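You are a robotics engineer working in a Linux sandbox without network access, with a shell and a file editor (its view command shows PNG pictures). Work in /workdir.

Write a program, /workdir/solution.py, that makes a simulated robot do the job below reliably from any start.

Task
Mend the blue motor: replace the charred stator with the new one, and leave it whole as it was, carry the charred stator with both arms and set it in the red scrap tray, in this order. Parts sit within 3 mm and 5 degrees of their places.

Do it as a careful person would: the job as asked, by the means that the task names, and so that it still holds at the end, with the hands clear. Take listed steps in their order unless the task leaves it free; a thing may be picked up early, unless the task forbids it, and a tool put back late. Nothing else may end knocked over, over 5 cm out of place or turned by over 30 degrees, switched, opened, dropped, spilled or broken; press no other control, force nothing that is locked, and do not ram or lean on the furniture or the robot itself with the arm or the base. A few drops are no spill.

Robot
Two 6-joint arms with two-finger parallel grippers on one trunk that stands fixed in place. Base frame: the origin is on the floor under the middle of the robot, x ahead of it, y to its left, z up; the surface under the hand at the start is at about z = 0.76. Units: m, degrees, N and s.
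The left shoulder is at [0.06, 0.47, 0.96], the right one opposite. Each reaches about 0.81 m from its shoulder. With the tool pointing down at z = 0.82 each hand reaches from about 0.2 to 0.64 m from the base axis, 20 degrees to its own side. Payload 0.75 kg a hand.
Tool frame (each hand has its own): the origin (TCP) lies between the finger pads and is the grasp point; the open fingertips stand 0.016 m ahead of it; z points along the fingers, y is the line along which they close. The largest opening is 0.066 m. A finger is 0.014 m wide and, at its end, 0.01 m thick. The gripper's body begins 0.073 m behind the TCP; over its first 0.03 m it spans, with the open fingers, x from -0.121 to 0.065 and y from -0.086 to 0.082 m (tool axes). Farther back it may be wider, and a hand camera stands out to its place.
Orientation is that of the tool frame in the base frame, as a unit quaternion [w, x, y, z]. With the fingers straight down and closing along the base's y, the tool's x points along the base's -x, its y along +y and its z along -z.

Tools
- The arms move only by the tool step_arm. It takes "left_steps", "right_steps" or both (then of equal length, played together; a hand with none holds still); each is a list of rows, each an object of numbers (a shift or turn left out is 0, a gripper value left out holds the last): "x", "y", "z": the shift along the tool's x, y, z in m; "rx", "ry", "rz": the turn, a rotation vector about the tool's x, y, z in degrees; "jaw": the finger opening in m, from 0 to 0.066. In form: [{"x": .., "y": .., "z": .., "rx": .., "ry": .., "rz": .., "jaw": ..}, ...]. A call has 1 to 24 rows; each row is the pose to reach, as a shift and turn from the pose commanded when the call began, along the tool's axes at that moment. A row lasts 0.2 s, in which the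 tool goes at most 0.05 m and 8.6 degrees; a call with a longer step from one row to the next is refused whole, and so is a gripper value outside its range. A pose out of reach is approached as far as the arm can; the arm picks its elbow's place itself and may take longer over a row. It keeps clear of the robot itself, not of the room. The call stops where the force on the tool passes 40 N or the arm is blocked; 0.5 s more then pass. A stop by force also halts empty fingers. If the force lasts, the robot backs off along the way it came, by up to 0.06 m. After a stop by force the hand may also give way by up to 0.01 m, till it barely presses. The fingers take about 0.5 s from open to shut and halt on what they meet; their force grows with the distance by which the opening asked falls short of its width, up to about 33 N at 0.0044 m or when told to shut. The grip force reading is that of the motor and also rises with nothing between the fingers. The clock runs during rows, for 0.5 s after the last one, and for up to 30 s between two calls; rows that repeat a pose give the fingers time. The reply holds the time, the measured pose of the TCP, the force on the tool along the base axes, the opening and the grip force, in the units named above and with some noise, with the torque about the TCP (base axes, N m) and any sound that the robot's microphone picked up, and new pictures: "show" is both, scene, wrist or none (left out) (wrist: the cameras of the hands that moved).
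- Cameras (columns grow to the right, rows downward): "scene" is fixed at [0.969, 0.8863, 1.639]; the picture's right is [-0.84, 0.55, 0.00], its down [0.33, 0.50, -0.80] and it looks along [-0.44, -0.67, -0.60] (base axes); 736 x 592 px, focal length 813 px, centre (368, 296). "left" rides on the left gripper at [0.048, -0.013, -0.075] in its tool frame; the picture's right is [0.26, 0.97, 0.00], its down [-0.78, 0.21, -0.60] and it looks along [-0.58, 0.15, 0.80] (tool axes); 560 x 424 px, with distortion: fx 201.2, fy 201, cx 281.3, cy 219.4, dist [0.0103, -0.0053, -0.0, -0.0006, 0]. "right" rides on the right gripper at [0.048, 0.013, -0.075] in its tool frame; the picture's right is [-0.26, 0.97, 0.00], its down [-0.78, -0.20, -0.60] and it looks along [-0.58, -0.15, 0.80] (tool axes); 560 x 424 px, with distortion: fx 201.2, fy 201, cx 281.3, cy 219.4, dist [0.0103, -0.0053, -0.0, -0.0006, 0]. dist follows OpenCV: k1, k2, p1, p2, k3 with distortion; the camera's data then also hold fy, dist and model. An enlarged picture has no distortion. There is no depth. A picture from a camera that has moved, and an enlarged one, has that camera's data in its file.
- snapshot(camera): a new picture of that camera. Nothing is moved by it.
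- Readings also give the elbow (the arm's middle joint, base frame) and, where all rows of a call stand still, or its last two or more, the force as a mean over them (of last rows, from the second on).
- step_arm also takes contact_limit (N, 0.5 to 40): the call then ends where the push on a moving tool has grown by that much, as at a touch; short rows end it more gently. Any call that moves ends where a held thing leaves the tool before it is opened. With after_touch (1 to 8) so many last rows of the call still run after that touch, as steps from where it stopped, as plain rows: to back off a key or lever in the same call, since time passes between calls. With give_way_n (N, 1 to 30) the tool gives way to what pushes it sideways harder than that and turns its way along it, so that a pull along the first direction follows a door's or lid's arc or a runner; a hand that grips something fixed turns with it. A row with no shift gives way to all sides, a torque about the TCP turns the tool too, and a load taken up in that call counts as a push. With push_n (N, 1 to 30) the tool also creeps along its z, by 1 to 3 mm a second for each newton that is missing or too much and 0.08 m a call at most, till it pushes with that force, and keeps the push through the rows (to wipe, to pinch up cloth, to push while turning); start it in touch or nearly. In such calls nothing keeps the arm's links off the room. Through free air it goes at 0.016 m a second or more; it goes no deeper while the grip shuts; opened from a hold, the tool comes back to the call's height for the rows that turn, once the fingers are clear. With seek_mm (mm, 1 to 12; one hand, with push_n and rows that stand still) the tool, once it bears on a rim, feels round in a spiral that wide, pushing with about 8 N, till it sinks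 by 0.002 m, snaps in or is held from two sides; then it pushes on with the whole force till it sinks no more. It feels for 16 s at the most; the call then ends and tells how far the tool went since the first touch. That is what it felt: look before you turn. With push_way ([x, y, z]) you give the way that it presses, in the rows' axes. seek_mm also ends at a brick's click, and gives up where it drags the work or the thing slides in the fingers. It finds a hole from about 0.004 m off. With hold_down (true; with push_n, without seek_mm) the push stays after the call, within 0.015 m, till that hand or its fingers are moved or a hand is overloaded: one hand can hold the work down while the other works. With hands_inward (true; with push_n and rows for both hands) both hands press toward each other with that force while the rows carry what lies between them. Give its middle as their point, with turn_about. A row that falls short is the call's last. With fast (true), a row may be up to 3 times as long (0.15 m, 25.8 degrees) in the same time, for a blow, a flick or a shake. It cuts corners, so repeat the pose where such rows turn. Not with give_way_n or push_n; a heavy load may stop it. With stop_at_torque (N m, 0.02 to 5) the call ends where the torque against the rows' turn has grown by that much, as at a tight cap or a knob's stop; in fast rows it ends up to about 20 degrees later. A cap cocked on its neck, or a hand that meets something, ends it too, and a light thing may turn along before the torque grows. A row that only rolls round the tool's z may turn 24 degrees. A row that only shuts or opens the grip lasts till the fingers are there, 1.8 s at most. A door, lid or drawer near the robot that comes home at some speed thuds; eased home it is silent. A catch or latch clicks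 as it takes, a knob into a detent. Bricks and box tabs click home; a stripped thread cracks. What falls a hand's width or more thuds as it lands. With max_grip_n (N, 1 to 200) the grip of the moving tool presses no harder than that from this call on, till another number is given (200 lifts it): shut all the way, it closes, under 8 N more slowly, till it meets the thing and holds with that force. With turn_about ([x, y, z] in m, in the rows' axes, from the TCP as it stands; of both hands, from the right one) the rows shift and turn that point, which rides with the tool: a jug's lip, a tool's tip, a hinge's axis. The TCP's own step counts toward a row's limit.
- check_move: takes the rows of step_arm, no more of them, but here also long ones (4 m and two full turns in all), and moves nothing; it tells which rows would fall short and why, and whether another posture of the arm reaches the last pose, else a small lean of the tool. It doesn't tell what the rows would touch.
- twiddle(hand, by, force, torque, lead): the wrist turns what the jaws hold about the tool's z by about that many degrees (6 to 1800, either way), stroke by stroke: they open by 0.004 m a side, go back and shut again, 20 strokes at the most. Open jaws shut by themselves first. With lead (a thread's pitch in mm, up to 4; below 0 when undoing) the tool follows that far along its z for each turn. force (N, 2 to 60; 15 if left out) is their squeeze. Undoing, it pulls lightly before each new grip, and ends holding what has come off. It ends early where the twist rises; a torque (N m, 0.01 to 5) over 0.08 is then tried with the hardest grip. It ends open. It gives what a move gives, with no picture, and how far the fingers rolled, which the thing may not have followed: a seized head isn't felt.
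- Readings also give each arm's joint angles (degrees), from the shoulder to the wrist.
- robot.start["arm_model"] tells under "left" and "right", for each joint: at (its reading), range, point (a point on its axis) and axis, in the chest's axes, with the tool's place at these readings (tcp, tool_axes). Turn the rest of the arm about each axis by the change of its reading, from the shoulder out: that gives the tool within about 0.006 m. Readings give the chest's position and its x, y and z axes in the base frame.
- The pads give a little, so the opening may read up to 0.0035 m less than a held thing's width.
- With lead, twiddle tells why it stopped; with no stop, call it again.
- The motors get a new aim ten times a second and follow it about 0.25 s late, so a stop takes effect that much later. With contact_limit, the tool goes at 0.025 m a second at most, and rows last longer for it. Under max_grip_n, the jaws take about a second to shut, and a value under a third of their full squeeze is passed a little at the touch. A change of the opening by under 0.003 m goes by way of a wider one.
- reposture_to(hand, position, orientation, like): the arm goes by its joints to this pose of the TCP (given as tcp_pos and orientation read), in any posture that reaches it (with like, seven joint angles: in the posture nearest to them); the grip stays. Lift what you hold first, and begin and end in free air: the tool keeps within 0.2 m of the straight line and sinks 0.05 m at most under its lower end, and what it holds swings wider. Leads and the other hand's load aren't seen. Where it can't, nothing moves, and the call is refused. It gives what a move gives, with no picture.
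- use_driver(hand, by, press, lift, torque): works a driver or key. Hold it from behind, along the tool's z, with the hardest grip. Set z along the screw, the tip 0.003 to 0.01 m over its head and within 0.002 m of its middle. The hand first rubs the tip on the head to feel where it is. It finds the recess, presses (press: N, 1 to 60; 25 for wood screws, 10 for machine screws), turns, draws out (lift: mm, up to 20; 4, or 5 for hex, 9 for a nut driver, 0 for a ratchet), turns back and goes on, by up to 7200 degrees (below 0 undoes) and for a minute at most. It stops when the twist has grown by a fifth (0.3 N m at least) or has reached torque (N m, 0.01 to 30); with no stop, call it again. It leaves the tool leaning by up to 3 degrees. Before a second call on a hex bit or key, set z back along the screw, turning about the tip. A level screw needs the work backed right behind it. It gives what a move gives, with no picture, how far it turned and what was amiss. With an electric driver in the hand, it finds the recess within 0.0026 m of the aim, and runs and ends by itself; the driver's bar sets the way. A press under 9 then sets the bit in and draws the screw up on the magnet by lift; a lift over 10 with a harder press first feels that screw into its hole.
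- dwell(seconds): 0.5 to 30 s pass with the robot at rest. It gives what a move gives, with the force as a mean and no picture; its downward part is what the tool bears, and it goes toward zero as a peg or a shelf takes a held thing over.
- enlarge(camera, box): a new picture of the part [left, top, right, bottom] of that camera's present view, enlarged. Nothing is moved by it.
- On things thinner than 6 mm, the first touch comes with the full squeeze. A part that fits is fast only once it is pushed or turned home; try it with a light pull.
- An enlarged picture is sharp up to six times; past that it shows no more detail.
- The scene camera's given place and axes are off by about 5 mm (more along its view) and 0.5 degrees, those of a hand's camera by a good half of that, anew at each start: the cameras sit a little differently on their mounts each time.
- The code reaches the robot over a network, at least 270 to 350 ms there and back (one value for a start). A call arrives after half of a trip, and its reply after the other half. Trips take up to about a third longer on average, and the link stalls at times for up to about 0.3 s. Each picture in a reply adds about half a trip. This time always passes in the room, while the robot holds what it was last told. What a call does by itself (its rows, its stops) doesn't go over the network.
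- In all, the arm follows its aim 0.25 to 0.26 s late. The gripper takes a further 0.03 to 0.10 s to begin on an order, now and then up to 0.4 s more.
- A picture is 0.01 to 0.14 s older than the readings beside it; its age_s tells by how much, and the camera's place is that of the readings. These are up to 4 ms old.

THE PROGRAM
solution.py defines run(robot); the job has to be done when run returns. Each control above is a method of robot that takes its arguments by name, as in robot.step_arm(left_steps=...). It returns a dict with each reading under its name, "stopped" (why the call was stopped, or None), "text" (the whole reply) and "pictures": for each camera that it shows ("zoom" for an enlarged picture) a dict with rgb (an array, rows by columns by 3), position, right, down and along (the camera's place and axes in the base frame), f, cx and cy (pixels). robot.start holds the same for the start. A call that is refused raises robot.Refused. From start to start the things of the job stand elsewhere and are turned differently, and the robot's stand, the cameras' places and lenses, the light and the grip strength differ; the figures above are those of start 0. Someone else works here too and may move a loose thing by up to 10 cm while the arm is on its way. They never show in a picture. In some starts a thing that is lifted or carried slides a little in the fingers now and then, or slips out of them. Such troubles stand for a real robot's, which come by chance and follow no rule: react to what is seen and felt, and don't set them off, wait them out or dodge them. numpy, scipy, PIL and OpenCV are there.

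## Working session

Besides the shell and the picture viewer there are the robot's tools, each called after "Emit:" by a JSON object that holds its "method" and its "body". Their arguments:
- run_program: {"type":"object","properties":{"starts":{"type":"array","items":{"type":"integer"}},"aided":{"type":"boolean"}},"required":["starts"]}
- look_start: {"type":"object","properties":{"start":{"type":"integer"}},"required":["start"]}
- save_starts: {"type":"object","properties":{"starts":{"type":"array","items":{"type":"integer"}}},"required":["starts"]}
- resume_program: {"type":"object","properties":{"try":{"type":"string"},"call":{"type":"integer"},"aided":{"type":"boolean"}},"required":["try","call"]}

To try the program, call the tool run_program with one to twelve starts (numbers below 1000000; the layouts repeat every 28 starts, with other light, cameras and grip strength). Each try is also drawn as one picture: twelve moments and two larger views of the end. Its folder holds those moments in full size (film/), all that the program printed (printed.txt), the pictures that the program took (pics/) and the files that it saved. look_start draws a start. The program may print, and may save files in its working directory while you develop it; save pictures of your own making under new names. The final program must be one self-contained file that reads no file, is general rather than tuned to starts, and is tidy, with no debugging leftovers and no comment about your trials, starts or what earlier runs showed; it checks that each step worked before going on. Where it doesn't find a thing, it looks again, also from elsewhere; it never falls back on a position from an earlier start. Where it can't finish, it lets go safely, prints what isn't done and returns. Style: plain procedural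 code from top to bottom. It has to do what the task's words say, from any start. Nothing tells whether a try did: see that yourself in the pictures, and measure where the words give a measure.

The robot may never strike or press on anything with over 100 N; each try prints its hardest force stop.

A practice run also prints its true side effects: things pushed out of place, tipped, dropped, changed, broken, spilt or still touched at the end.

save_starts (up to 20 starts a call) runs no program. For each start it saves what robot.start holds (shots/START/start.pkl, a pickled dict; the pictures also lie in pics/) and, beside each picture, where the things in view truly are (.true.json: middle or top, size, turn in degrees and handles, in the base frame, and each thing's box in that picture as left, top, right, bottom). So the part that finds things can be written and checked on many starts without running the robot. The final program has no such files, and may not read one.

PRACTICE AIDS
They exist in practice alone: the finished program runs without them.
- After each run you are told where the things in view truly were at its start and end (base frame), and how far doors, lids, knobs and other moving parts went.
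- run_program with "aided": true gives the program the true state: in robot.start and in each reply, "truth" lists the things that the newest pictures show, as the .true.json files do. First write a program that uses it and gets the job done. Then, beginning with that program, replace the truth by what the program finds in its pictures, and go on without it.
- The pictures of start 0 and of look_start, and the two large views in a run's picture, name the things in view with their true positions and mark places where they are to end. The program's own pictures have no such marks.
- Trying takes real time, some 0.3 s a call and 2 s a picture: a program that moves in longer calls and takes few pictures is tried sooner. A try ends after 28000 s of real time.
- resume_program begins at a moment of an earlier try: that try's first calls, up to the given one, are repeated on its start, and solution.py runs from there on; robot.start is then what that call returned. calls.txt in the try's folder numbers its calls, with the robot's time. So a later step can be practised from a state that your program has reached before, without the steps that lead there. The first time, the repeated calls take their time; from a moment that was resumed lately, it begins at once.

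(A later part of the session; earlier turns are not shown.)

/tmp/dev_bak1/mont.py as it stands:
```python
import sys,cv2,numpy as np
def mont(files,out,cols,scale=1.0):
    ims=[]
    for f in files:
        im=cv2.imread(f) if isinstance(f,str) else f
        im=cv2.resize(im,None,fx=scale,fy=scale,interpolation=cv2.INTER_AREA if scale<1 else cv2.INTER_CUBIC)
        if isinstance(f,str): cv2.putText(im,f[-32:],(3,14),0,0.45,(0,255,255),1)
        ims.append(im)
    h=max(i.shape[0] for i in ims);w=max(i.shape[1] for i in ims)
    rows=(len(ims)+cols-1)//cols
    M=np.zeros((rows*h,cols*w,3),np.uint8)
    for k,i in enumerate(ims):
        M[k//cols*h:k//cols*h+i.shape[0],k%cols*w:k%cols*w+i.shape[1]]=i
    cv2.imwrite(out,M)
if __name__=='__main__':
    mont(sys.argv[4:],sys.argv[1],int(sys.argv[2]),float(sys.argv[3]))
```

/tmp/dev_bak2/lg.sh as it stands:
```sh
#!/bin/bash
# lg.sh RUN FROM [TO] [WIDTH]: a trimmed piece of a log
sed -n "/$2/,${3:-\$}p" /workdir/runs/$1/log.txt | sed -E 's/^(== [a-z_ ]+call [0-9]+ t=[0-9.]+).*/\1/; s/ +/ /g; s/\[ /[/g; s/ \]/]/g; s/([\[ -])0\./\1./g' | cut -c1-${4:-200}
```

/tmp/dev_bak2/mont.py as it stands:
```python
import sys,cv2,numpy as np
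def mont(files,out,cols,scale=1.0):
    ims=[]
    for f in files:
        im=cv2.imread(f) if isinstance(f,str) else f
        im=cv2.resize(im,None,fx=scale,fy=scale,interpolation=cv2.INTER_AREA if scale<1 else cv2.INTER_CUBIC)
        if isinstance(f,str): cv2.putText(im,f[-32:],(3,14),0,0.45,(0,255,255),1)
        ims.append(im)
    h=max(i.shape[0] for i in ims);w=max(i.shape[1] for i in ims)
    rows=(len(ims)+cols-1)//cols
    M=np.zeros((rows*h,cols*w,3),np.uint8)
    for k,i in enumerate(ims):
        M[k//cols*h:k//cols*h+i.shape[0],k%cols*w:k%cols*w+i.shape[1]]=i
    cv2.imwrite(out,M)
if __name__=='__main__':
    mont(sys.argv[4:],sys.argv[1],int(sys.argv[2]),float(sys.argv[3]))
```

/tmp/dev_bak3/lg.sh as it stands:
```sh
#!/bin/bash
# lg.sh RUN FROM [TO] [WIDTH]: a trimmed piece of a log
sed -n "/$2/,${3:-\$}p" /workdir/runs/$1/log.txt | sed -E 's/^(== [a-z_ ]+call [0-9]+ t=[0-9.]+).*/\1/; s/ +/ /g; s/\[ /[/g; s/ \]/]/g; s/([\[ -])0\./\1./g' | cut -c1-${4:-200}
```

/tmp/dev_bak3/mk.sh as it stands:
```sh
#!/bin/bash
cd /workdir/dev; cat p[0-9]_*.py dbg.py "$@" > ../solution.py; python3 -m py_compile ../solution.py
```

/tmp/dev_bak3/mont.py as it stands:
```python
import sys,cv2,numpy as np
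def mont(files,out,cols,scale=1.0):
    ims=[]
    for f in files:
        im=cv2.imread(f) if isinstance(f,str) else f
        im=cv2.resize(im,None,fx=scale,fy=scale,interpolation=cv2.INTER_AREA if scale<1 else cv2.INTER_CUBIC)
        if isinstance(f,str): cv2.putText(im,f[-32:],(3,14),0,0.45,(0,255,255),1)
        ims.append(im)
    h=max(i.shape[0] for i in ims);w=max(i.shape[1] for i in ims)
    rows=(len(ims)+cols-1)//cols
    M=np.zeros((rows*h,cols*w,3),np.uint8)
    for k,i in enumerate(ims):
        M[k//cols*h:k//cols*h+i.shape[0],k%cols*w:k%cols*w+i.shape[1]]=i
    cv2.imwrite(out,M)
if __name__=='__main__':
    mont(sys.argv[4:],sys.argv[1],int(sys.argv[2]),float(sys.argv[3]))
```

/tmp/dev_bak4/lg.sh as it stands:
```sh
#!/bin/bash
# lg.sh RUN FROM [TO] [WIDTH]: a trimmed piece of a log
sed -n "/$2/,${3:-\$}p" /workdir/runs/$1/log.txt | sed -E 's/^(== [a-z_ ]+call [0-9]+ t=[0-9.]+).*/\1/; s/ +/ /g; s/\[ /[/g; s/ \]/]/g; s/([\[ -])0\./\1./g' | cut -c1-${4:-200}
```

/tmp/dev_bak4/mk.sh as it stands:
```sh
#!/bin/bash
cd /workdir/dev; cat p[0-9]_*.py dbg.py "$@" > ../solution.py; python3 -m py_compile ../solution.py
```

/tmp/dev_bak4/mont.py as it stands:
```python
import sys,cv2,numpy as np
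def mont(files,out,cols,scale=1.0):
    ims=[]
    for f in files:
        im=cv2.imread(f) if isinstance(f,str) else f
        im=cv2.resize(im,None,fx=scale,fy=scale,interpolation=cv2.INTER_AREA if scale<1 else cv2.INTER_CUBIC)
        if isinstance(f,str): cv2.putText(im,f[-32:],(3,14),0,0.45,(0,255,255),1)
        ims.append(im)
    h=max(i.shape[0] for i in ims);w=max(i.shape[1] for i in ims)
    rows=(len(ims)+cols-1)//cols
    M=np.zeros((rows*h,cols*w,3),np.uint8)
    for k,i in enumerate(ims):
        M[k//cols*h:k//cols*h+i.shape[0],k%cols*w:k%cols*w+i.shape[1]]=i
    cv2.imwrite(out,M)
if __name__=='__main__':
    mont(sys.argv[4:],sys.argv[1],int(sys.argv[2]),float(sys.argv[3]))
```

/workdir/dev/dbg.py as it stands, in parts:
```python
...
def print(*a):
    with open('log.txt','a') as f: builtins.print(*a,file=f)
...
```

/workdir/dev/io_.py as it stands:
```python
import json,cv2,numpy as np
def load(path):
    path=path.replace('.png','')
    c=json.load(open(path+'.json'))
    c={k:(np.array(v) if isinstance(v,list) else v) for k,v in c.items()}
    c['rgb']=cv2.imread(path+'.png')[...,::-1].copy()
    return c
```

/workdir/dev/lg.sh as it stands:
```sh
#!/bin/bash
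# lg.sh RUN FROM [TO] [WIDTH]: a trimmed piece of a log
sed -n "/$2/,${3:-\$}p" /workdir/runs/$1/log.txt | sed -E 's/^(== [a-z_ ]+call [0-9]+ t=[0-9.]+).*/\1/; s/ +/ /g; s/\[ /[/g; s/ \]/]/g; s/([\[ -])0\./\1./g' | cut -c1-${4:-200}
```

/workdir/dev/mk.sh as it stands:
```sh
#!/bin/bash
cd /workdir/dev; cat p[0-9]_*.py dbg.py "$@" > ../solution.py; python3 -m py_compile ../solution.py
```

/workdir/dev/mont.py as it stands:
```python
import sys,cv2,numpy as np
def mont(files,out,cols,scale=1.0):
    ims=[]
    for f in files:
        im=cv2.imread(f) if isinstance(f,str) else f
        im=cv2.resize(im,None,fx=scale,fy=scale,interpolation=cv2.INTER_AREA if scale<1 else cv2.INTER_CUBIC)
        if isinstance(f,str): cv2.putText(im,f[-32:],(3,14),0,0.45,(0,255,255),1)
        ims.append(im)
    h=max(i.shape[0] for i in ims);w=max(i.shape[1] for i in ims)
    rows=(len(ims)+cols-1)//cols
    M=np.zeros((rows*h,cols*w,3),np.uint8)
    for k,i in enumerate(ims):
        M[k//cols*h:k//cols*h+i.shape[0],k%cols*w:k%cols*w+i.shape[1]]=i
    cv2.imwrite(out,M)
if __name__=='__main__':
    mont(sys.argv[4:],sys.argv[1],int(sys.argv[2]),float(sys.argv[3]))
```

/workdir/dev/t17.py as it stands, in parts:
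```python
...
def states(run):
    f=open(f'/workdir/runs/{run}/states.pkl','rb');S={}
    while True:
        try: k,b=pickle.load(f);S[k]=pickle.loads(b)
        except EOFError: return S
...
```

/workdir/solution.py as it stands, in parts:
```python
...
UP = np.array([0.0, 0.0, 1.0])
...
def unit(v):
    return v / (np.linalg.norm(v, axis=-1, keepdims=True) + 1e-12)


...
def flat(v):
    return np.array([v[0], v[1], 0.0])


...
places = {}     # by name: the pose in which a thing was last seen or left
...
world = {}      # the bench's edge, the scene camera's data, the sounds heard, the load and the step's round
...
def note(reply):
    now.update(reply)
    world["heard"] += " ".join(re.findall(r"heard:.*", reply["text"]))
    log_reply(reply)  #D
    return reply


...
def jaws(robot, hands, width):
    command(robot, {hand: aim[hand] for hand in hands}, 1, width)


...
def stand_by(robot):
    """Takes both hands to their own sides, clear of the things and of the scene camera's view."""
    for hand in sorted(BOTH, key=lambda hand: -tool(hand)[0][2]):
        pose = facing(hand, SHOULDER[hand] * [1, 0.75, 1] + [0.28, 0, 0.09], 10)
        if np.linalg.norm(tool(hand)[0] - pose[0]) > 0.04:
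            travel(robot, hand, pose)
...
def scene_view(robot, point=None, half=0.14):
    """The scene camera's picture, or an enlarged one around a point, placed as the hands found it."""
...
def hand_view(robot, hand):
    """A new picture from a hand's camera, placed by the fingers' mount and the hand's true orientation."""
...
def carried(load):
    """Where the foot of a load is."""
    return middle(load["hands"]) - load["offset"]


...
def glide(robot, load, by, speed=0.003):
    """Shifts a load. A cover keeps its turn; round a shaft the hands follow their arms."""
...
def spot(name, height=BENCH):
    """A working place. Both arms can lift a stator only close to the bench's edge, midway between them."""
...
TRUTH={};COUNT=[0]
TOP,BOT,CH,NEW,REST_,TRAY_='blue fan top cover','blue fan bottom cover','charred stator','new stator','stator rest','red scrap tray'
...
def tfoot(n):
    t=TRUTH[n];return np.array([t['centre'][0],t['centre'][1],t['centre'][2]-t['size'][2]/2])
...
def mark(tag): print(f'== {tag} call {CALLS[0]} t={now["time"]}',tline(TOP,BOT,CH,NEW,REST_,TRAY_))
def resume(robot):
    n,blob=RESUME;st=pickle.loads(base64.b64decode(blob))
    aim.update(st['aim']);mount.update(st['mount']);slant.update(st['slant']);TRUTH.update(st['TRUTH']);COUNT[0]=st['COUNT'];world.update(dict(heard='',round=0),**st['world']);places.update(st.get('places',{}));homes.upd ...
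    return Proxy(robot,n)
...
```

```bash
cd /workdir && dev/lg.sh 043_start26 "== make_way" "/== fetch_tray/" 140 | sed -E 's/ \| bott.*//' | sed -n '1,13p'; python3 - <<'P'
import glob,re,collections,numpy as np
S=collections.defaultdict(list);H=collections.defaultdict(list)
for f in sorted(glob.glob('runs/039*/log.txt')+glob.glob('runs/04[23]*/log.txt')):
    L=open(f).read().split('\n');step=''
    for i,l in enumerate(L):
        m=re.match(r'== ([a-z_]+) call',l)
        if m and '_' in m[1]: step=m[1]
        m=re.match(r'\s+FOUND ([a-z ]+) \[',l)
        if m:
            v=re.match(r'\s+V \d+ c\d+ (\w+) \w+ ([\d. -]+)\[',L[i-1])
            if not v: continue
            mer=max(map(float,v[2].split()))
            if 'stator' in m[1]:
                v2=re.match(r'\s+V \d+ c\d+ (\w+) \w+ ([\d. -]+)\[',L[i-2])
                if v2 and L[i-2].split()[2]==L[i-1].split()[2]: mer=max(mer,max(map(float,v2[2].split())))
            S[m[1],step].append((mer,f.split('/')[1][:3]+'_'+f.split('/')[1][9:],v[1]))
        v=re.match(r'\s+V \d+ c\d+ hand (\w+) ([\d. -]+)\[',l)
        if v: H[v[1]].append(max(map(float,v[2].split())))
for k,v in S.items():
    v.sort(); print(k,len(v),'med',v[len(v)//2][0],[(a,b) if c=='scene' else (a,b,c) for a,b,c in v[:3]])
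for k,v in H.items(): print(k,len(v),np.percentile(v,[0,1,5,50]))
P
```

```text
== make_way call 377 t=625.0
 V 83 c378 scene stator 1.10 [.4315 .0815 .7609] lean [.1 .1]
 FOUND charred stator [.4305 .0823 .76] y-96.0 t0.1 T char [.43 .083 .7595] y-87 t0
 V 84 c382 hand stator 1.17 [.4789 .0732 .7596] lean [-1. -.2]
 V 85 c383 hand stator .91 .93 .91 [.4832 .0681 .7599] lean [.8 -.8]
 V 86 c385 hand stator 1.02 [.479 .0746 .7587] lean [.2 -.]
 V 87 c386 hand stator .83 .83 .82 [.4849 .0682 .7589] lean [.1 1.8]
 V 88 c388 hand stator .86 .87 .84 [.4802 .0754 .7591] lean [-. -.4]
 V 89 c389 hand stator .85 .87 .86 [.4886 .0774 .7597] lean [.6 -.5]
at shaft l t=645.9 p=[.4811 .0732 .8875] a=[-45 1 1] F=[-5 4 2] o=0.0395 lag=[4 -3 10] w=10 [.4812 .0735 .8876]
at shaft r t=645.9 p=[.4898 .0768 .8468] a=[-76 2 0] F=[-6 -7 4] o=0.0402 lag=[2 4 11] w=-25 [.49 .077 .8476]
== gripped call 391 t=647.1
 g 392 [.4271 .0829 .7598] l F[1 -3 -9] lag[7 -4 32] o14.3 r F[8 9 -9] lag[3 4 34] o14.6 T char [.479 .069 .7595] y-89 t0
('new stator', 'get_bearings') 72 med 1.22 [(0.79, '039_5'), (0.81, '039_5'), (0.85, '039_46')]
('tray', 'clear_tray') 63 med 1.23 [(0.89, '039_5'), (0.9, '039_5'), (0.92, '039_27')]
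('new stator', 'push_rest_back') 81 med 1.22 [(0.81, '039_5'), (0.83, '039_5'), (0.87, '039_27')]
('motor', 'open_motor') 92 med 1.19 [(0.93, '039_5'), (0.95, '039_31'), (0.95, '039_5')]
('housing', 'open_motor') 36 med 1.21 [(0.83, '039_5'), (0.86, '039_27'), (0.89, '039_40')]
('cover', 'open_motor') 36 med 1.28 [(0.92, '039_46'), (0.98, '039_40'), (0.98, '039_53')]
('charred stator', 'take_out_charred') 72 med 1.14 [(0.79, '039_5'), (0.81, '039_31'), (0.81, '039_44')]
('housing', 'put_in_new') 77 med 1.21 [(0.5, '039_49', 'hand'), (0.51, '039_49', 'hand'), (0.52, '039_49', 'hand')]
('new stator', 'put_in_new') 77 med 1.2 [(0.83, '039_27'), (0.85, '039_52'), (0.86, '039_5')]
('housing', 'turn_new') 40 med 1.23 [(0.81, '039_5'), (0.84, '039_27'), (0.9, '039_52')]
('new stator', 'turn_new') 40 med 1.21 [(0.84, '039_52'), (0.85, '039_27'), (0.85, '039_52')]
('housing', 'close_motor') 44 med 1.22 [(0.8, '039_5'), (0.8, '039_5'), (0.85, '039_27')]
('cover', 'close_motor') 157 med 1.15 [(0.64, '043_26'), (0.67, '043_24'), (0.74, '039_40')]
('new stator', 'close_motor') 44 med 1.24 [(0.79, '043_24', 'hand'), (0.88, '039_27'), (0.9, '039_30')]
('motor', 'close_motor') 31 med 1.26 [(0.94, '039_5'), (0.95, '039_31'), (0.96, '039_46')]
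('motor', 'motor_home') 62 med 1.26 [(0.94, '039_5'), (0.94, '039_5'), (0.95, '039_31')]
('charred stator', 'make_way') 87 med 1.14 [(0.8, '039_5'), (0.81, '039_5'), (0.85, '039_31')]
('tray', 'fetch_tray') 56 med 1.25 [(0.89, '039_43'), (0.89, '039_5'), (0.9, '039_5')]
('tray', 'scrap_charred') 69 med 1.24 [(0.77, '039_40'), (0.8, '039_40'), (0.85, '039_5')]
('charred stator', 'scrap_charred') 69 med 1.13 [(0.84, '039_40'), (0.84, '039_5'), (0.84, '039_5')]
('tray', 'tray_home') 56 med 1.24 [(0.75, '039_40'), (0.85, '039_40'), (0.85, '039_5')]
('rest', 'rest_home') 53 med 1.35 [(0.96, '039_27'), (0.99, '039_27'), (0.99, '039_30')]
('rest', 'clear_rest') 27 med 1.33 [(1.13, '043_72'), (1.15, '043_26'), (1.16, '043_72')]
stator 1291 [0.51  0.599 0.695 0.98 ]
tray 166 [0.82   0.8625 0.93   1.28  ]
motor 258 [0.86 0.88 0.9  1.14]
housing 80 [0.21   0.2179 0.23   0.44  ]
cover 126 [0.     0.045  0.2875 1.18  ]
rest 77 [0.94   0.9628 0.98   1.27  ]
seated 284 [0.64 0.82 0.91 1.19]
```

```bash
cd /workdir && cat > dev/merits.py <<'P'
import glob,re,collections,sys,numpy as np
S=collections.defaultdict(list);H=collections.defaultdict(list)
for f in sorted(sum([glob.glob(f'/workdir/runs/{p}*/log.txt') for p in sys.argv[1:]],[])):
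    L=open(f).read().split('\n');step='';tag=f.split('/')[-2].replace('start','')
    for i,l in enumerate(L):
        m=re.match(r'\s+FOUND ([a-z ]+) \[',l)
        if m:
            v=re.match(r'\s+V \d+ c\d+ (\w+) \w+ ([\d. -]+)\[',L[i-1])
            if not v: continue
            mer=max(map(float,v[2].split()))
            if 'stator' in m[1]:
                v2=re.match(r'\s+V \d+ c\d+ (\w+) \w+ ([\d. -]+)\[',L[i-2])
                if v2 and L[i-2].split()[2]==L[i-1].split()[2]: mer=max(mer,max(map(float,v2[2].split())))
            S[m[1]].append((mer,tag,L[i-1].split()[1],v[1]))
        v=re.match(r'\s+V (\d+) c\d+ hand (\w+) ([\d. -]+)\[',l)
        if v: H[v[2]].append((max(map(float,v[3].split())),tag,v[1]))
for k,v in S.items():
    v.sort(); print(k,len(v),'med',v[len(v)//2][0],' '.join(f'{a}:{b}/{n}'+('h' if c!='scene' else '') for a,b,n,c in v[:7]))
for k,v in H.items(): v.sort(); print('hand',k,len(v),'med',v[len(v)//2][0],' '.join(f'{a}:{b}/{n}' for a,b,n in v[:9]))
P
python3 dev/merits.py 042 043
```

```text
new stator 209 med 1.25 0.79:043_24/182h 0.94:043_24/91h 1.04:043_24/78h 1.13:042_37/43 1.13:042_37/51 1.13:043_24/136h 1.14:043_72/41
tray 177 med 1.29 1.09:042_77/11 1.09:042_77/139 1.09:042_77/88 1.09:043_28/85 1.1:043_18/95 1.1:043_28/76 1.1:043_28/77
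motor 143 med 1.26 0.99:042_36/26 1.07:042_47/36 1.07:042_72/21 1.07:042_76/21 1.07:042_77/21 1.07:043_72/29 1.07:043_76/21
housing 131 med 1.26 0.9:043_24/115 0.91:043_24/104 0.91:043_24/138 0.91:043_24/161 0.91:043_24/93 1.1:042_47/47 1.13:043_24/64
cover 145 med 1.19 0.64:043_26/59 0.67:043_24/65 0.89:043_24/146h 0.89:043_24/169h 0.98:043_76/56 0.99:043_24/123h 1.02:042_36/64
charred stator 172 med 1.16 0.99:042_71/73 1.0:042_71/97 1.01:042_71/113 1.01:042_71/81 1.01:043_26/91 1.02:042_71/105 1.03:042_37/87
rest 65 med 1.37 1.13:043_72/98 1.15:043_26/82 1.16:043_72/87 1.16:043_72/89 1.16:043_72/91 1.16:043_72/93 1.16:043_72/95
hand stator 846 med 1.05 0.64:043_76/74 0.7:042_76/71 0.7:043_25/75 0.71:043_49/94 0.71:043_76/72 0.75:042_76/73 0.76:043_12/78 0.76:043_25/74 0.76:043_3/72
hand tray 120 med 1.31 0.93:042_38/92 1.04:042_45/154 1.08:042_38/77 1.11:042_37/90 1.16:042_77/141 1.17:042_42/10 1.17:042_47/105 1.18:042_36/9 1.18:043_33/103
hand motor 180 med 1.19 0.96:043_24/20 0.99:043_12/20 1.01:042_76/20 1.01:043_25/17 1.02:043_25/21 1.02:043_25/64 1.02:043_76/20 1.04:042_33/30 1.04:043_25/20
hand seated 284 med 1.19 0.64:043_25/31 0.81:042_36/35 0.82:042_72/28 0.82:043_72/36 0.83:043_33/40 0.87:042_42/39 0.87:043_72/38 0.88:042_42/40 0.89:042_76/29
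hand cover 96 med 1.21 0.0:043_24/102 0.0:043_24/113 0.18:043_24/56 0.19:043_24/92 0.27:043_24/137 0.27:043_24/160 0.28:043_24/196 0.31:043_26/62 0.34:043_24/114
hand rest 63 med 1.32 1.03:043_76/96 1.08:042_76/95 1.08:043_33/107 1.09:043_25/68 1.09:043_49/87 1.1:043_33/77 1.1:043_76/66 1.12:043_3/65 1.12:043_3/95
```

```bash
cd /workdir && cat dev/res.py; cat dev/e19.py; grep -n "== cover over\|== cover gripped" runs/043_start28/log.txt | cut -c1-60; python3 - <<'P'
import pickle
f=open('/workdir/runs/043_start24/states.pkl','rb')
while True:
    n,b=pickle.load(f)
    if n==300: break
print(pickle.loads(b)['TRUTH']['blue fan top cover'])
P
cd runs/043_start24; python3 /workdir/dev/mont.py /workdir/dev/m1.png 3 0.8 v065.jpg v078.jpg v123.jpg
```

```text
import sys,pickle,base64
run,n=sys.argv[1],int(sys.argv[2]);f=open(f'/workdir/runs/{run}/states.pkl','rb');S={}
while True:
    try: k,b=pickle.load(f);S[k]=b
    except EOFError: break
open('/workdir/solution.py','a').write(f'\nRESUME=({n},{base64.b64encode(S[n])!r})\n')
def fake_slip(robot,load):
    h=load['upper'];o=[x for x in BOTH if x!=h][0];before={x:tool(x)[0] for x in BOTH}
    jaws(robot,[h],0.03);command(robot,{h:(aim[h][0]+UP*0.005,aim[h][1])},0.01);jaws(robot,[h],0)
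    command(robot,{x:tool(x) for x in BOTH},0.03);note(robot.dwell(seconds=1.0));log_glide(load)
    regrip(robot,load,h,o,before[h]-before[o]);log_glide(load)
def run(robot):
    robot=resume(robot);load=world['load'];seat=at_height(places['housing'][0],IN_MOTOR)
    draw_near(robot,load);start=carried(load)
    hoist(robot,load,0.824);carry(robot,load,at_height(0.4*start+0.6*seat,0.824),0.01);mark('mid')
    fake_slip(robot,load)
    carry(robot,load,at_height(seat,0.824));mark('over')
    for _ in range(2):
        if lower(robot, load, seat, 0.012, -0.011) < 0.0035 or not feel_for_seat(robot, load): break
    lower(robot, load, carried(load) - UP * 0.002, press=0.002)
    leave_shaft(robot, BOTH)
    for step in (put_in_new,turn_new): see_through(robot,step)
    mark('end')
174:== cover gripped call 216 t=353.2 top  [ 0.51  -0.379  0
184:== cover over call 225 t=377.2 top  [ 0.442 -0.155  0.92
{'name': 'blue fan top cover', 'centre': [0.426, -0.159, 0.892], 'size': [0.196, 0.196, 0.044], 'yaw': -96.0, 'tilt': 17, 'foot_top_z': [0.834, 0.949]}
```

View /workdir/dev/m1.png

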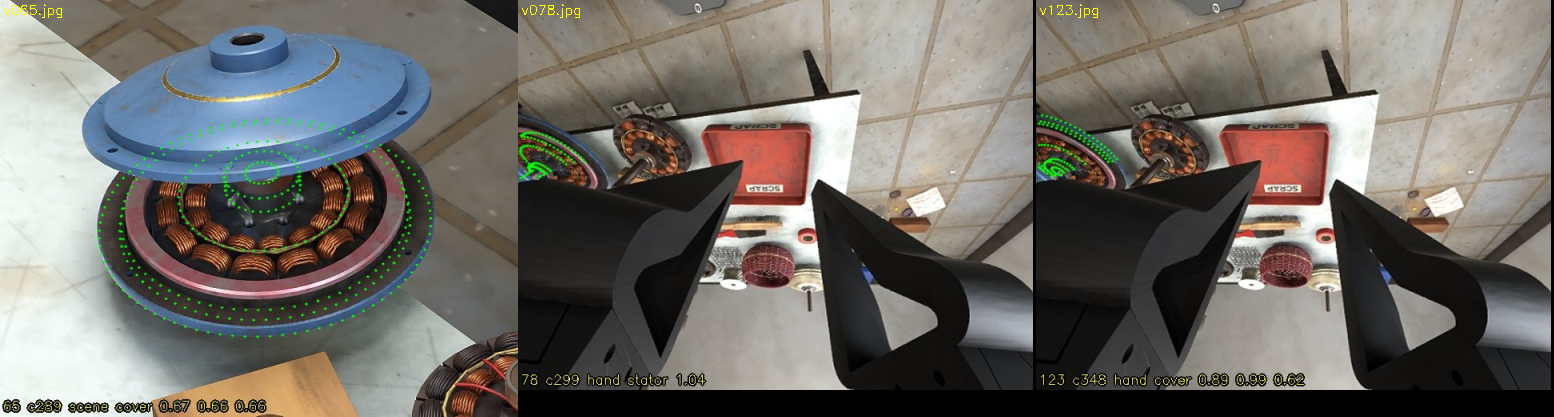

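```bash
cd /workdir && cat > dev/e20.py <<'P'
def run(robot):
    robot=resume(robot);load=world['load'];h=places['housing'][0]
    d=unit(flat(spot('cover')-h))
    glide(robot,load,flat(h+d*DIST-carried(load)),0.006)
    jaws(robot,['right'],0.06);world['load']=None
    note(robot.dwell(seconds=2))
    stand_by(robot)
    scene_view(robot);scene_view(robot,h+UP*0.06,0.26);hand_view(robot,'right')
    print(TRUTH[TOP],tfoot(BOT));mark('end')
P
dev/mk.sh e20.py; python3 dev/res.py 043_start28 225; echo "DIST=0.04" >> solution.py
```

```text
(no output)
```

Emit:
{"method": "resume_program", "body": {"try": "043_start28", "call": 225, "aided": true}}

```text
start 28: the program ran to its end; ended at 382 s after 8 calls; force stops 0; side effects: none; picture: runs/044_start28/film.png
truly, at the start (base frame, m): blue fan bottom cover middle [0.511, -0.281, 0.778], turned -90.0 degrees; new stator middle [0.509, 0.032, 0.853], turned -55.0 degrees; blue fan top cover middle [0.511, -0.281, 0.818], turned -90.0 degrees; charred stator middle [0.511, -0.281, 0.837], turned -90.0 degrees; scrap top [0.544, 0.28, 0.764], turned -85.0 degrees; stator rest middle [0.509, 0.032, 0.775], turned -55.0 degrees; grey fan top cover middle [0.758, -0.378, 0.833], turned 130.0 degrees; grey fan stator middle [0.758, -0.378, 0.853], turned 130.0 degrees; grey fan bottom cover middle [0.758, -0.378, 0.794], turned 130.0 degrees
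truly, at the end (base frame, m): blue fan bottom cover middle [0.435, -0.157, 0.778], turned -85.0 degrees; new stator middle [0.436, -0.161, 0.838], turned -85.0 degrees; blue fan rotor ring middle [0.435, -0.157, 0.793], turned -85.0 degrees; blue fan top cover middle [0.459, -0.217, 0.853], turned -96.0 degrees; charred stator middle [0.434, 0.085, 0.832], turned -68.0 degrees; scrap top [0.544, 0.28, 0.764], turned -85.0 degrees; red scrap tray middle [0.544, 0.28, 0.777], turned -85.0 degrees
truly, parts that move: tare key slides from 0 (shut) to 2 (open) mm: -0 at the start, -0 to -0 on the way, -0 at the end; turn counter turns from 0 (shut) to 360 (open) degrees: 0 at the start, 0 to 0 on the way, 0 at the end; combination pliers handle turns from 0 (shut) to 32 (open) degrees: 0 at the start, 0 to 0 on the way, 0 at the end
```

```bash
cd /workdir; tail -2 runs/044_start28/log.txt | cut -c1-330; ls runs/044_start28/pics; sed -i 's/^DIST=.*/DIST=0.08/' solution.py
```

```text
{'name': 'blue fan top cover', 'centre': [0.459, -0.217, 0.853], 'size': [0.196, 0.196, 0.044], 'yaw': -96.0, 'tilt': 55, 'foot_top_z': [0.741, 0.966]} [ 0.435 -0.157  0.76 ]
== end call 233 t=379.5 top  [ 0.459 -0.217  0.831] y-96 t55 | bott [ 0.435 -0.157  0.76 ] y-85 t0 | char [0.434  0.085  0.7595] y-68 t0 | new  [ 0.436  -0.161   0.7655] y-85 t4 | rest [ 0.542 -0.013  0.76 ] y-55 t0 | red  [0.544  0.28   0.7595] y-85 t0
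271_scene.json
271_scene.png
272_zoom.json
272_zoom.png
273_right.json
273_right.png
```

Emit:
{"method": "resume_program", "body": {"try": "043_start28", "call": 225, "aided": true}}

```text
start 28: the program ran to its end; ended at 383 s after 8 calls; force stops 0; side effects: none; picture: runs/045_start28/film.png
truly, at the start (base frame, m): blue fan bottom cover middle [0.511, -0.281, 0.778], turned -90.0 degrees; new stator middle [0.509, 0.032, 0.853], turned -55.0 degrees; blue fan top cover middle [0.511, -0.281, 0.818], turned -90.0 degrees; charred stator middle [0.511, -0.281, 0.837], turned -90.0 degrees; scrap top [0.544, 0.28, 0.764], turned -85.0 degrees; stator rest middle [0.509, 0.032, 0.775], turned -55.0 degrees; grey fan top cover middle [0.758, -0.378, 0.833], turned 130.0 degrees; grey fan stator middle [0.758, -0.378, 0.853], turned 130.0 degrees; grey fan bottom cover middle [0.758, -0.378, 0.794], turned 130.0 degrees
truly, at the end (base frame, m): blue fan bottom cover middle [0.435, -0.157, 0.778], turned -85.0 degrees; new stator middle [0.435, -0.157, 0.837], turned -85.0 degrees; blue fan rotor ring middle [0.435, -0.157, 0.793], turned -85.0 degrees; blue fan top cover middle [0.459, -0.231, 0.851], turned -96.0 degrees; charred stator middle [0.434, 0.085, 0.832], turned -68.0 degrees; scrap top [0.544, 0.28, 0.764], turned -85.0 degrees; red scrap tray middle [0.544, 0.28, 0.777], turned -85.0 degrees
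truly, parts that move: tare key slides from 0 (shut) to 2 (open) mm: -0 at the start, -0 to -0 on the way, -0 at the end
```

```bash
cd /workdir; tail -2 runs/045_start28/log.txt | head -1| cut -c1-330;  sed -i 's/^DIST=.*/DIST=0.115/' solution.py
```

```text
{'name': 'blue fan top cover', 'centre': [0.459, -0.231, 0.851], 'size': [0.196, 0.196, 0.044], 'yaw': -96.0, 'tilt': 53, 'foot_top_z': [0.742, 0.96]} [ 0.435 -0.157  0.76 ]
```

Emit:
{"method": "resume_program", "body": {"try": "043_start28", "call": 225, "aided": true}}

```text
start 28: the program ran to its end; ended at 384 s after 8 calls; force stops 0; side effects: none; picture: runs/046_start28/film.png
truly, at the start (base frame, m): blue fan bottom cover middle [0.511, -0.281, 0.778], turned -90.0 degrees; new stator middle [0.509, 0.032, 0.853], turned -55.0 degrees; blue fan top cover middle [0.511, -0.281, 0.818], turned -90.0 degrees; charred stator middle [0.511, -0.281, 0.837], turned -90.0 degrees; scrap top [0.544, 0.28, 0.764], turned -85.0 degrees; stator rest middle [0.509, 0.032, 0.775], turned -55.0 degrees; grey fan top cover middle [0.758, -0.378, 0.833], turned 130.0 degrees; grey fan stator middle [0.758, -0.378, 0.853], turned 130.0 degrees; grey fan bottom cover middle [0.758, -0.378, 0.794], turned 130.0 degrees
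truly, at the end (base frame, m): blue fan bottom cover middle [0.435, -0.157, 0.778], turned -85.0 degrees; new stator middle [0.435, -0.156, 0.837], turned -85.0 degrees; blue fan rotor ring middle [0.435, -0.157, 0.793], turned -85.0 degrees; blue fan top cover middle [0.477, -0.278, 0.809], turned -87.0 degrees; charred stator middle [0.434, 0.085, 0.832], turned -68.0 degrees; scrap top [0.544, 0.28, 0.764], turned -85.0 degrees; red scrap tray middle [0.544, 0.28, 0.777], turned -85.0 degrees
truly, parts that move: tare key slides from 0 (shut) to 2 (open) mm: -0 at the start, -0 to -0 on the way, -0 at the end
```

```bash
cd /workdir && tail -2 runs/046_start28/log.txt | head -1| cut -c1-330;  sed -i 's/^DIST=.*/DIST=0.02/' solution.py
```

```text
{'name': 'blue fan top cover', 'centre': [0.477, -0.278, 0.809], 'size': [0.196, 0.196, 0.044], 'yaw': -87.0, 'tilt': 17, 'foot_top_z': [0.753, 0.865]} [ 0.435 -0.157  0.76 ]
```

Emit:
{"method": "resume_program", "body": {"try": "043_start28", "call": 225, "aided": true}}

```text
start 28: the program ran to its end; ended at 381 s after 8 calls; force stops 0; side effects: none; picture: runs/047_start28/film.png
truly, at the start (base frame, m): blue fan bottom cover middle [0.511, -0.281, 0.778], turned -90.0 degrees; new stator middle [0.509, 0.032, 0.853], turned -55.0 degrees; blue fan top cover middle [0.511, -0.281, 0.818], turned -90.0 degrees; charred stator middle [0.511, -0.281, 0.837], turned -90.0 degrees; scrap top [0.544, 0.28, 0.764], turned -85.0 degrees; stator rest middle [0.509, 0.032, 0.775], turned -55.0 degrees; grey fan top cover middle [0.758, -0.378, 0.833], turned 130.0 degrees; grey fan stator middle [0.758, -0.378, 0.853], turned 130.0 degrees; grey fan bottom cover middle [0.758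, -0.378, 0.794], turned 130.0 degrees
truly, at the end (base frame, m): blue fan bottom cover middle [0.435, -0.157, 0.778], turned -85.0 degrees; new stator middle [0.435, -0.156, 0.837], turned -85.0 degrees; blue fan rotor ring middle [0.435, -0.157, 0.793], turned -85.0 degrees; blue fan top cover middle [0.444, -0.172, 0.89], turned -95.0 degrees; charred stator middle [0.434, 0.085, 0.832], turned -68.0 degrees; scrap top [0.544, 0.28, 0.764], turned -85.0 degrees; red scrap tray middle [0.544, 0.28, 0.777], turned -85.0 degrees
truly, parts that move: tare key slides from 0 (shut) to 2 (open) mm: -0 at the start, -0 to -0 on the way, -0 at the end
```

```bash
cd /workdir && tail -2 runs/047_start28/log.txt | head -1| cut -c1-330; python3 dev/mont.py dev/m1.png 4 0.62 runs/04[4-7]_start28/pics/*zoom.png runs/04[4-7]_start28/pics/*right.png
```

```text
{'name': 'blue fan top cover', 'centre': [0.444, -0.172, 0.89], 'size': [0.196, 0.196, 0.044], 'yaw': -95.0, 'tilt': 47, 'foot_top_z': [0.778, 1.002]} [ 0.435 -0.157  0.76 ]
```

View /workdir/dev/m1.png

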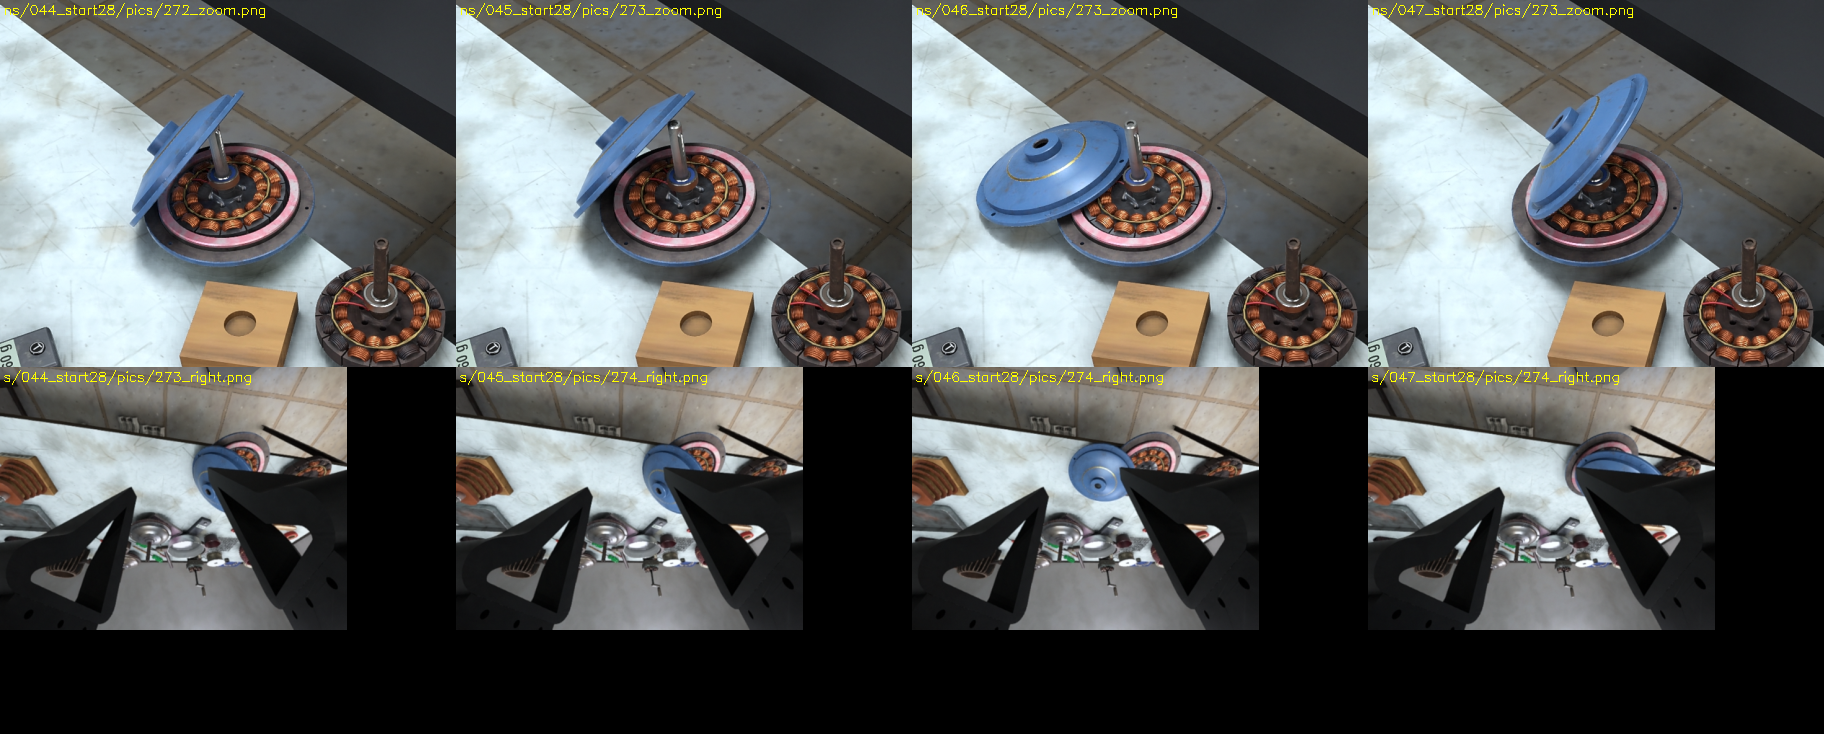

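```bash
cd /workdir && ls shots | head -3; python3 - <<'P'
import pickle,glob
s=pickle.load(open(sorted(glob.glob('/workdir/shots/*/start.pkl'))[0],'rb'))
for j in s['arm_model']['right']['joints'] if isinstance(s['arm_model']['right'],dict) and 'joints' in s['arm_model']['right'] else s['arm_model']['right'].items(): print(j)
P
cat dev/vt.py | head -40
```

```text
0
1
10
('at', [23.37, -0.28, 0.0, 95.4, -0.01, 85.73, 23.23])
('range', [[-175.0, 175.0], [-104.0, 70.0], [0.0, 0.0], [2.0, 178.0], [-175.0, 175.0], [-105.0, 126.0], [-175.0, 175.0]])
('point', [[0.06, -0.47, -0.048], [0.06, -0.47, 0.0], [0.06, -0.47, 0.0], [0.1133, -0.4469, 0.3003], [0.2962, -0.3679, 0.2824], [0.3876, -0.3284, 0.2735], [0.3862, -0.329, 0.1688]])
('axis', [[0.0, 0.0, 1.0], [-0.3967, 0.9179, 0.0], [0.0, 0.0, 0.0], [-0.3967, 0.9179, 0.0], [0.9143, 0.3951, -0.0893], [-0.3967, 0.9179, -0.0002], [-0.0136, -0.006, -0.9999]])
('slides', [False, False, False, False, False, False, False])
('tcp', [0.385, -0.3296, 0.0738])
('tool_axes', [[-0.9999, -0.0017, 0.0128], [-0.0018, 1.0, -0.006], [-0.0128, -0.006, -0.9999]])
import sys,time;sys.path.insert(0,'/workdir/dev')
from io_ import *
from mont import mont
import glob
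for f in sorted(glob.glob('/workdir/dev/p[0-9]_*.py')): exec(compile(open(f).read(),f,'exec'))
np.set_printoptions(precision=4,suppress=True,linewidth=200)
def show(*a): pass
def shape_name(s): pass
def draw(view,items,scale=1.5,crop=None):
    im=cv2.resize(view['rgb'][...,::-1],None,fx=scale,fy=scale,interpolation=cv2.INTER_CUBIC)
    if 'clear' in view: 
        m=cv2.resize(view['clear'],(im.shape[1],im.shape[0]))<0.5;im[m]=(im[m]*0.6+np.array([40,0,40])).astype('uint8')
    for k,(shape,pose) in enumerate(items):
        pts=outline(view,shape,pose)[0]
        for u in (project(view,placed(pose,pts))+0.5)*scale-0.5: cv2.circle(im,tuple(int(round(x*8)) for x in u),9,[(0,255,0),(0,255,255),(255,0,255),(255,255,0)][k%4],-1,cv2.LINE_AA,3)
    return im
MA={'right':(np.array([0.0481,0.0128,-0.0747]),np.array([[-0.2563,0.9666,0],[-0.7758,-0.2054,-0.5965],[-0.5766,-0.1532,0.8026]])),
'left':(np.array([0.0484,-0.0128,-0.0746]),np.array([[0.2564,0.9666,0],[-0.7759,0.2057,-0.5963],[-0.5764,0.1529,0.8028]]))}
def tool_of(c,h):
    P,A=MA[h];R=np.array([c['right'],c['down'],c['along']]).T@A
    u,_,v=np.linalg.svd(R);R=u@v
    return c['position']-R@P,R
```

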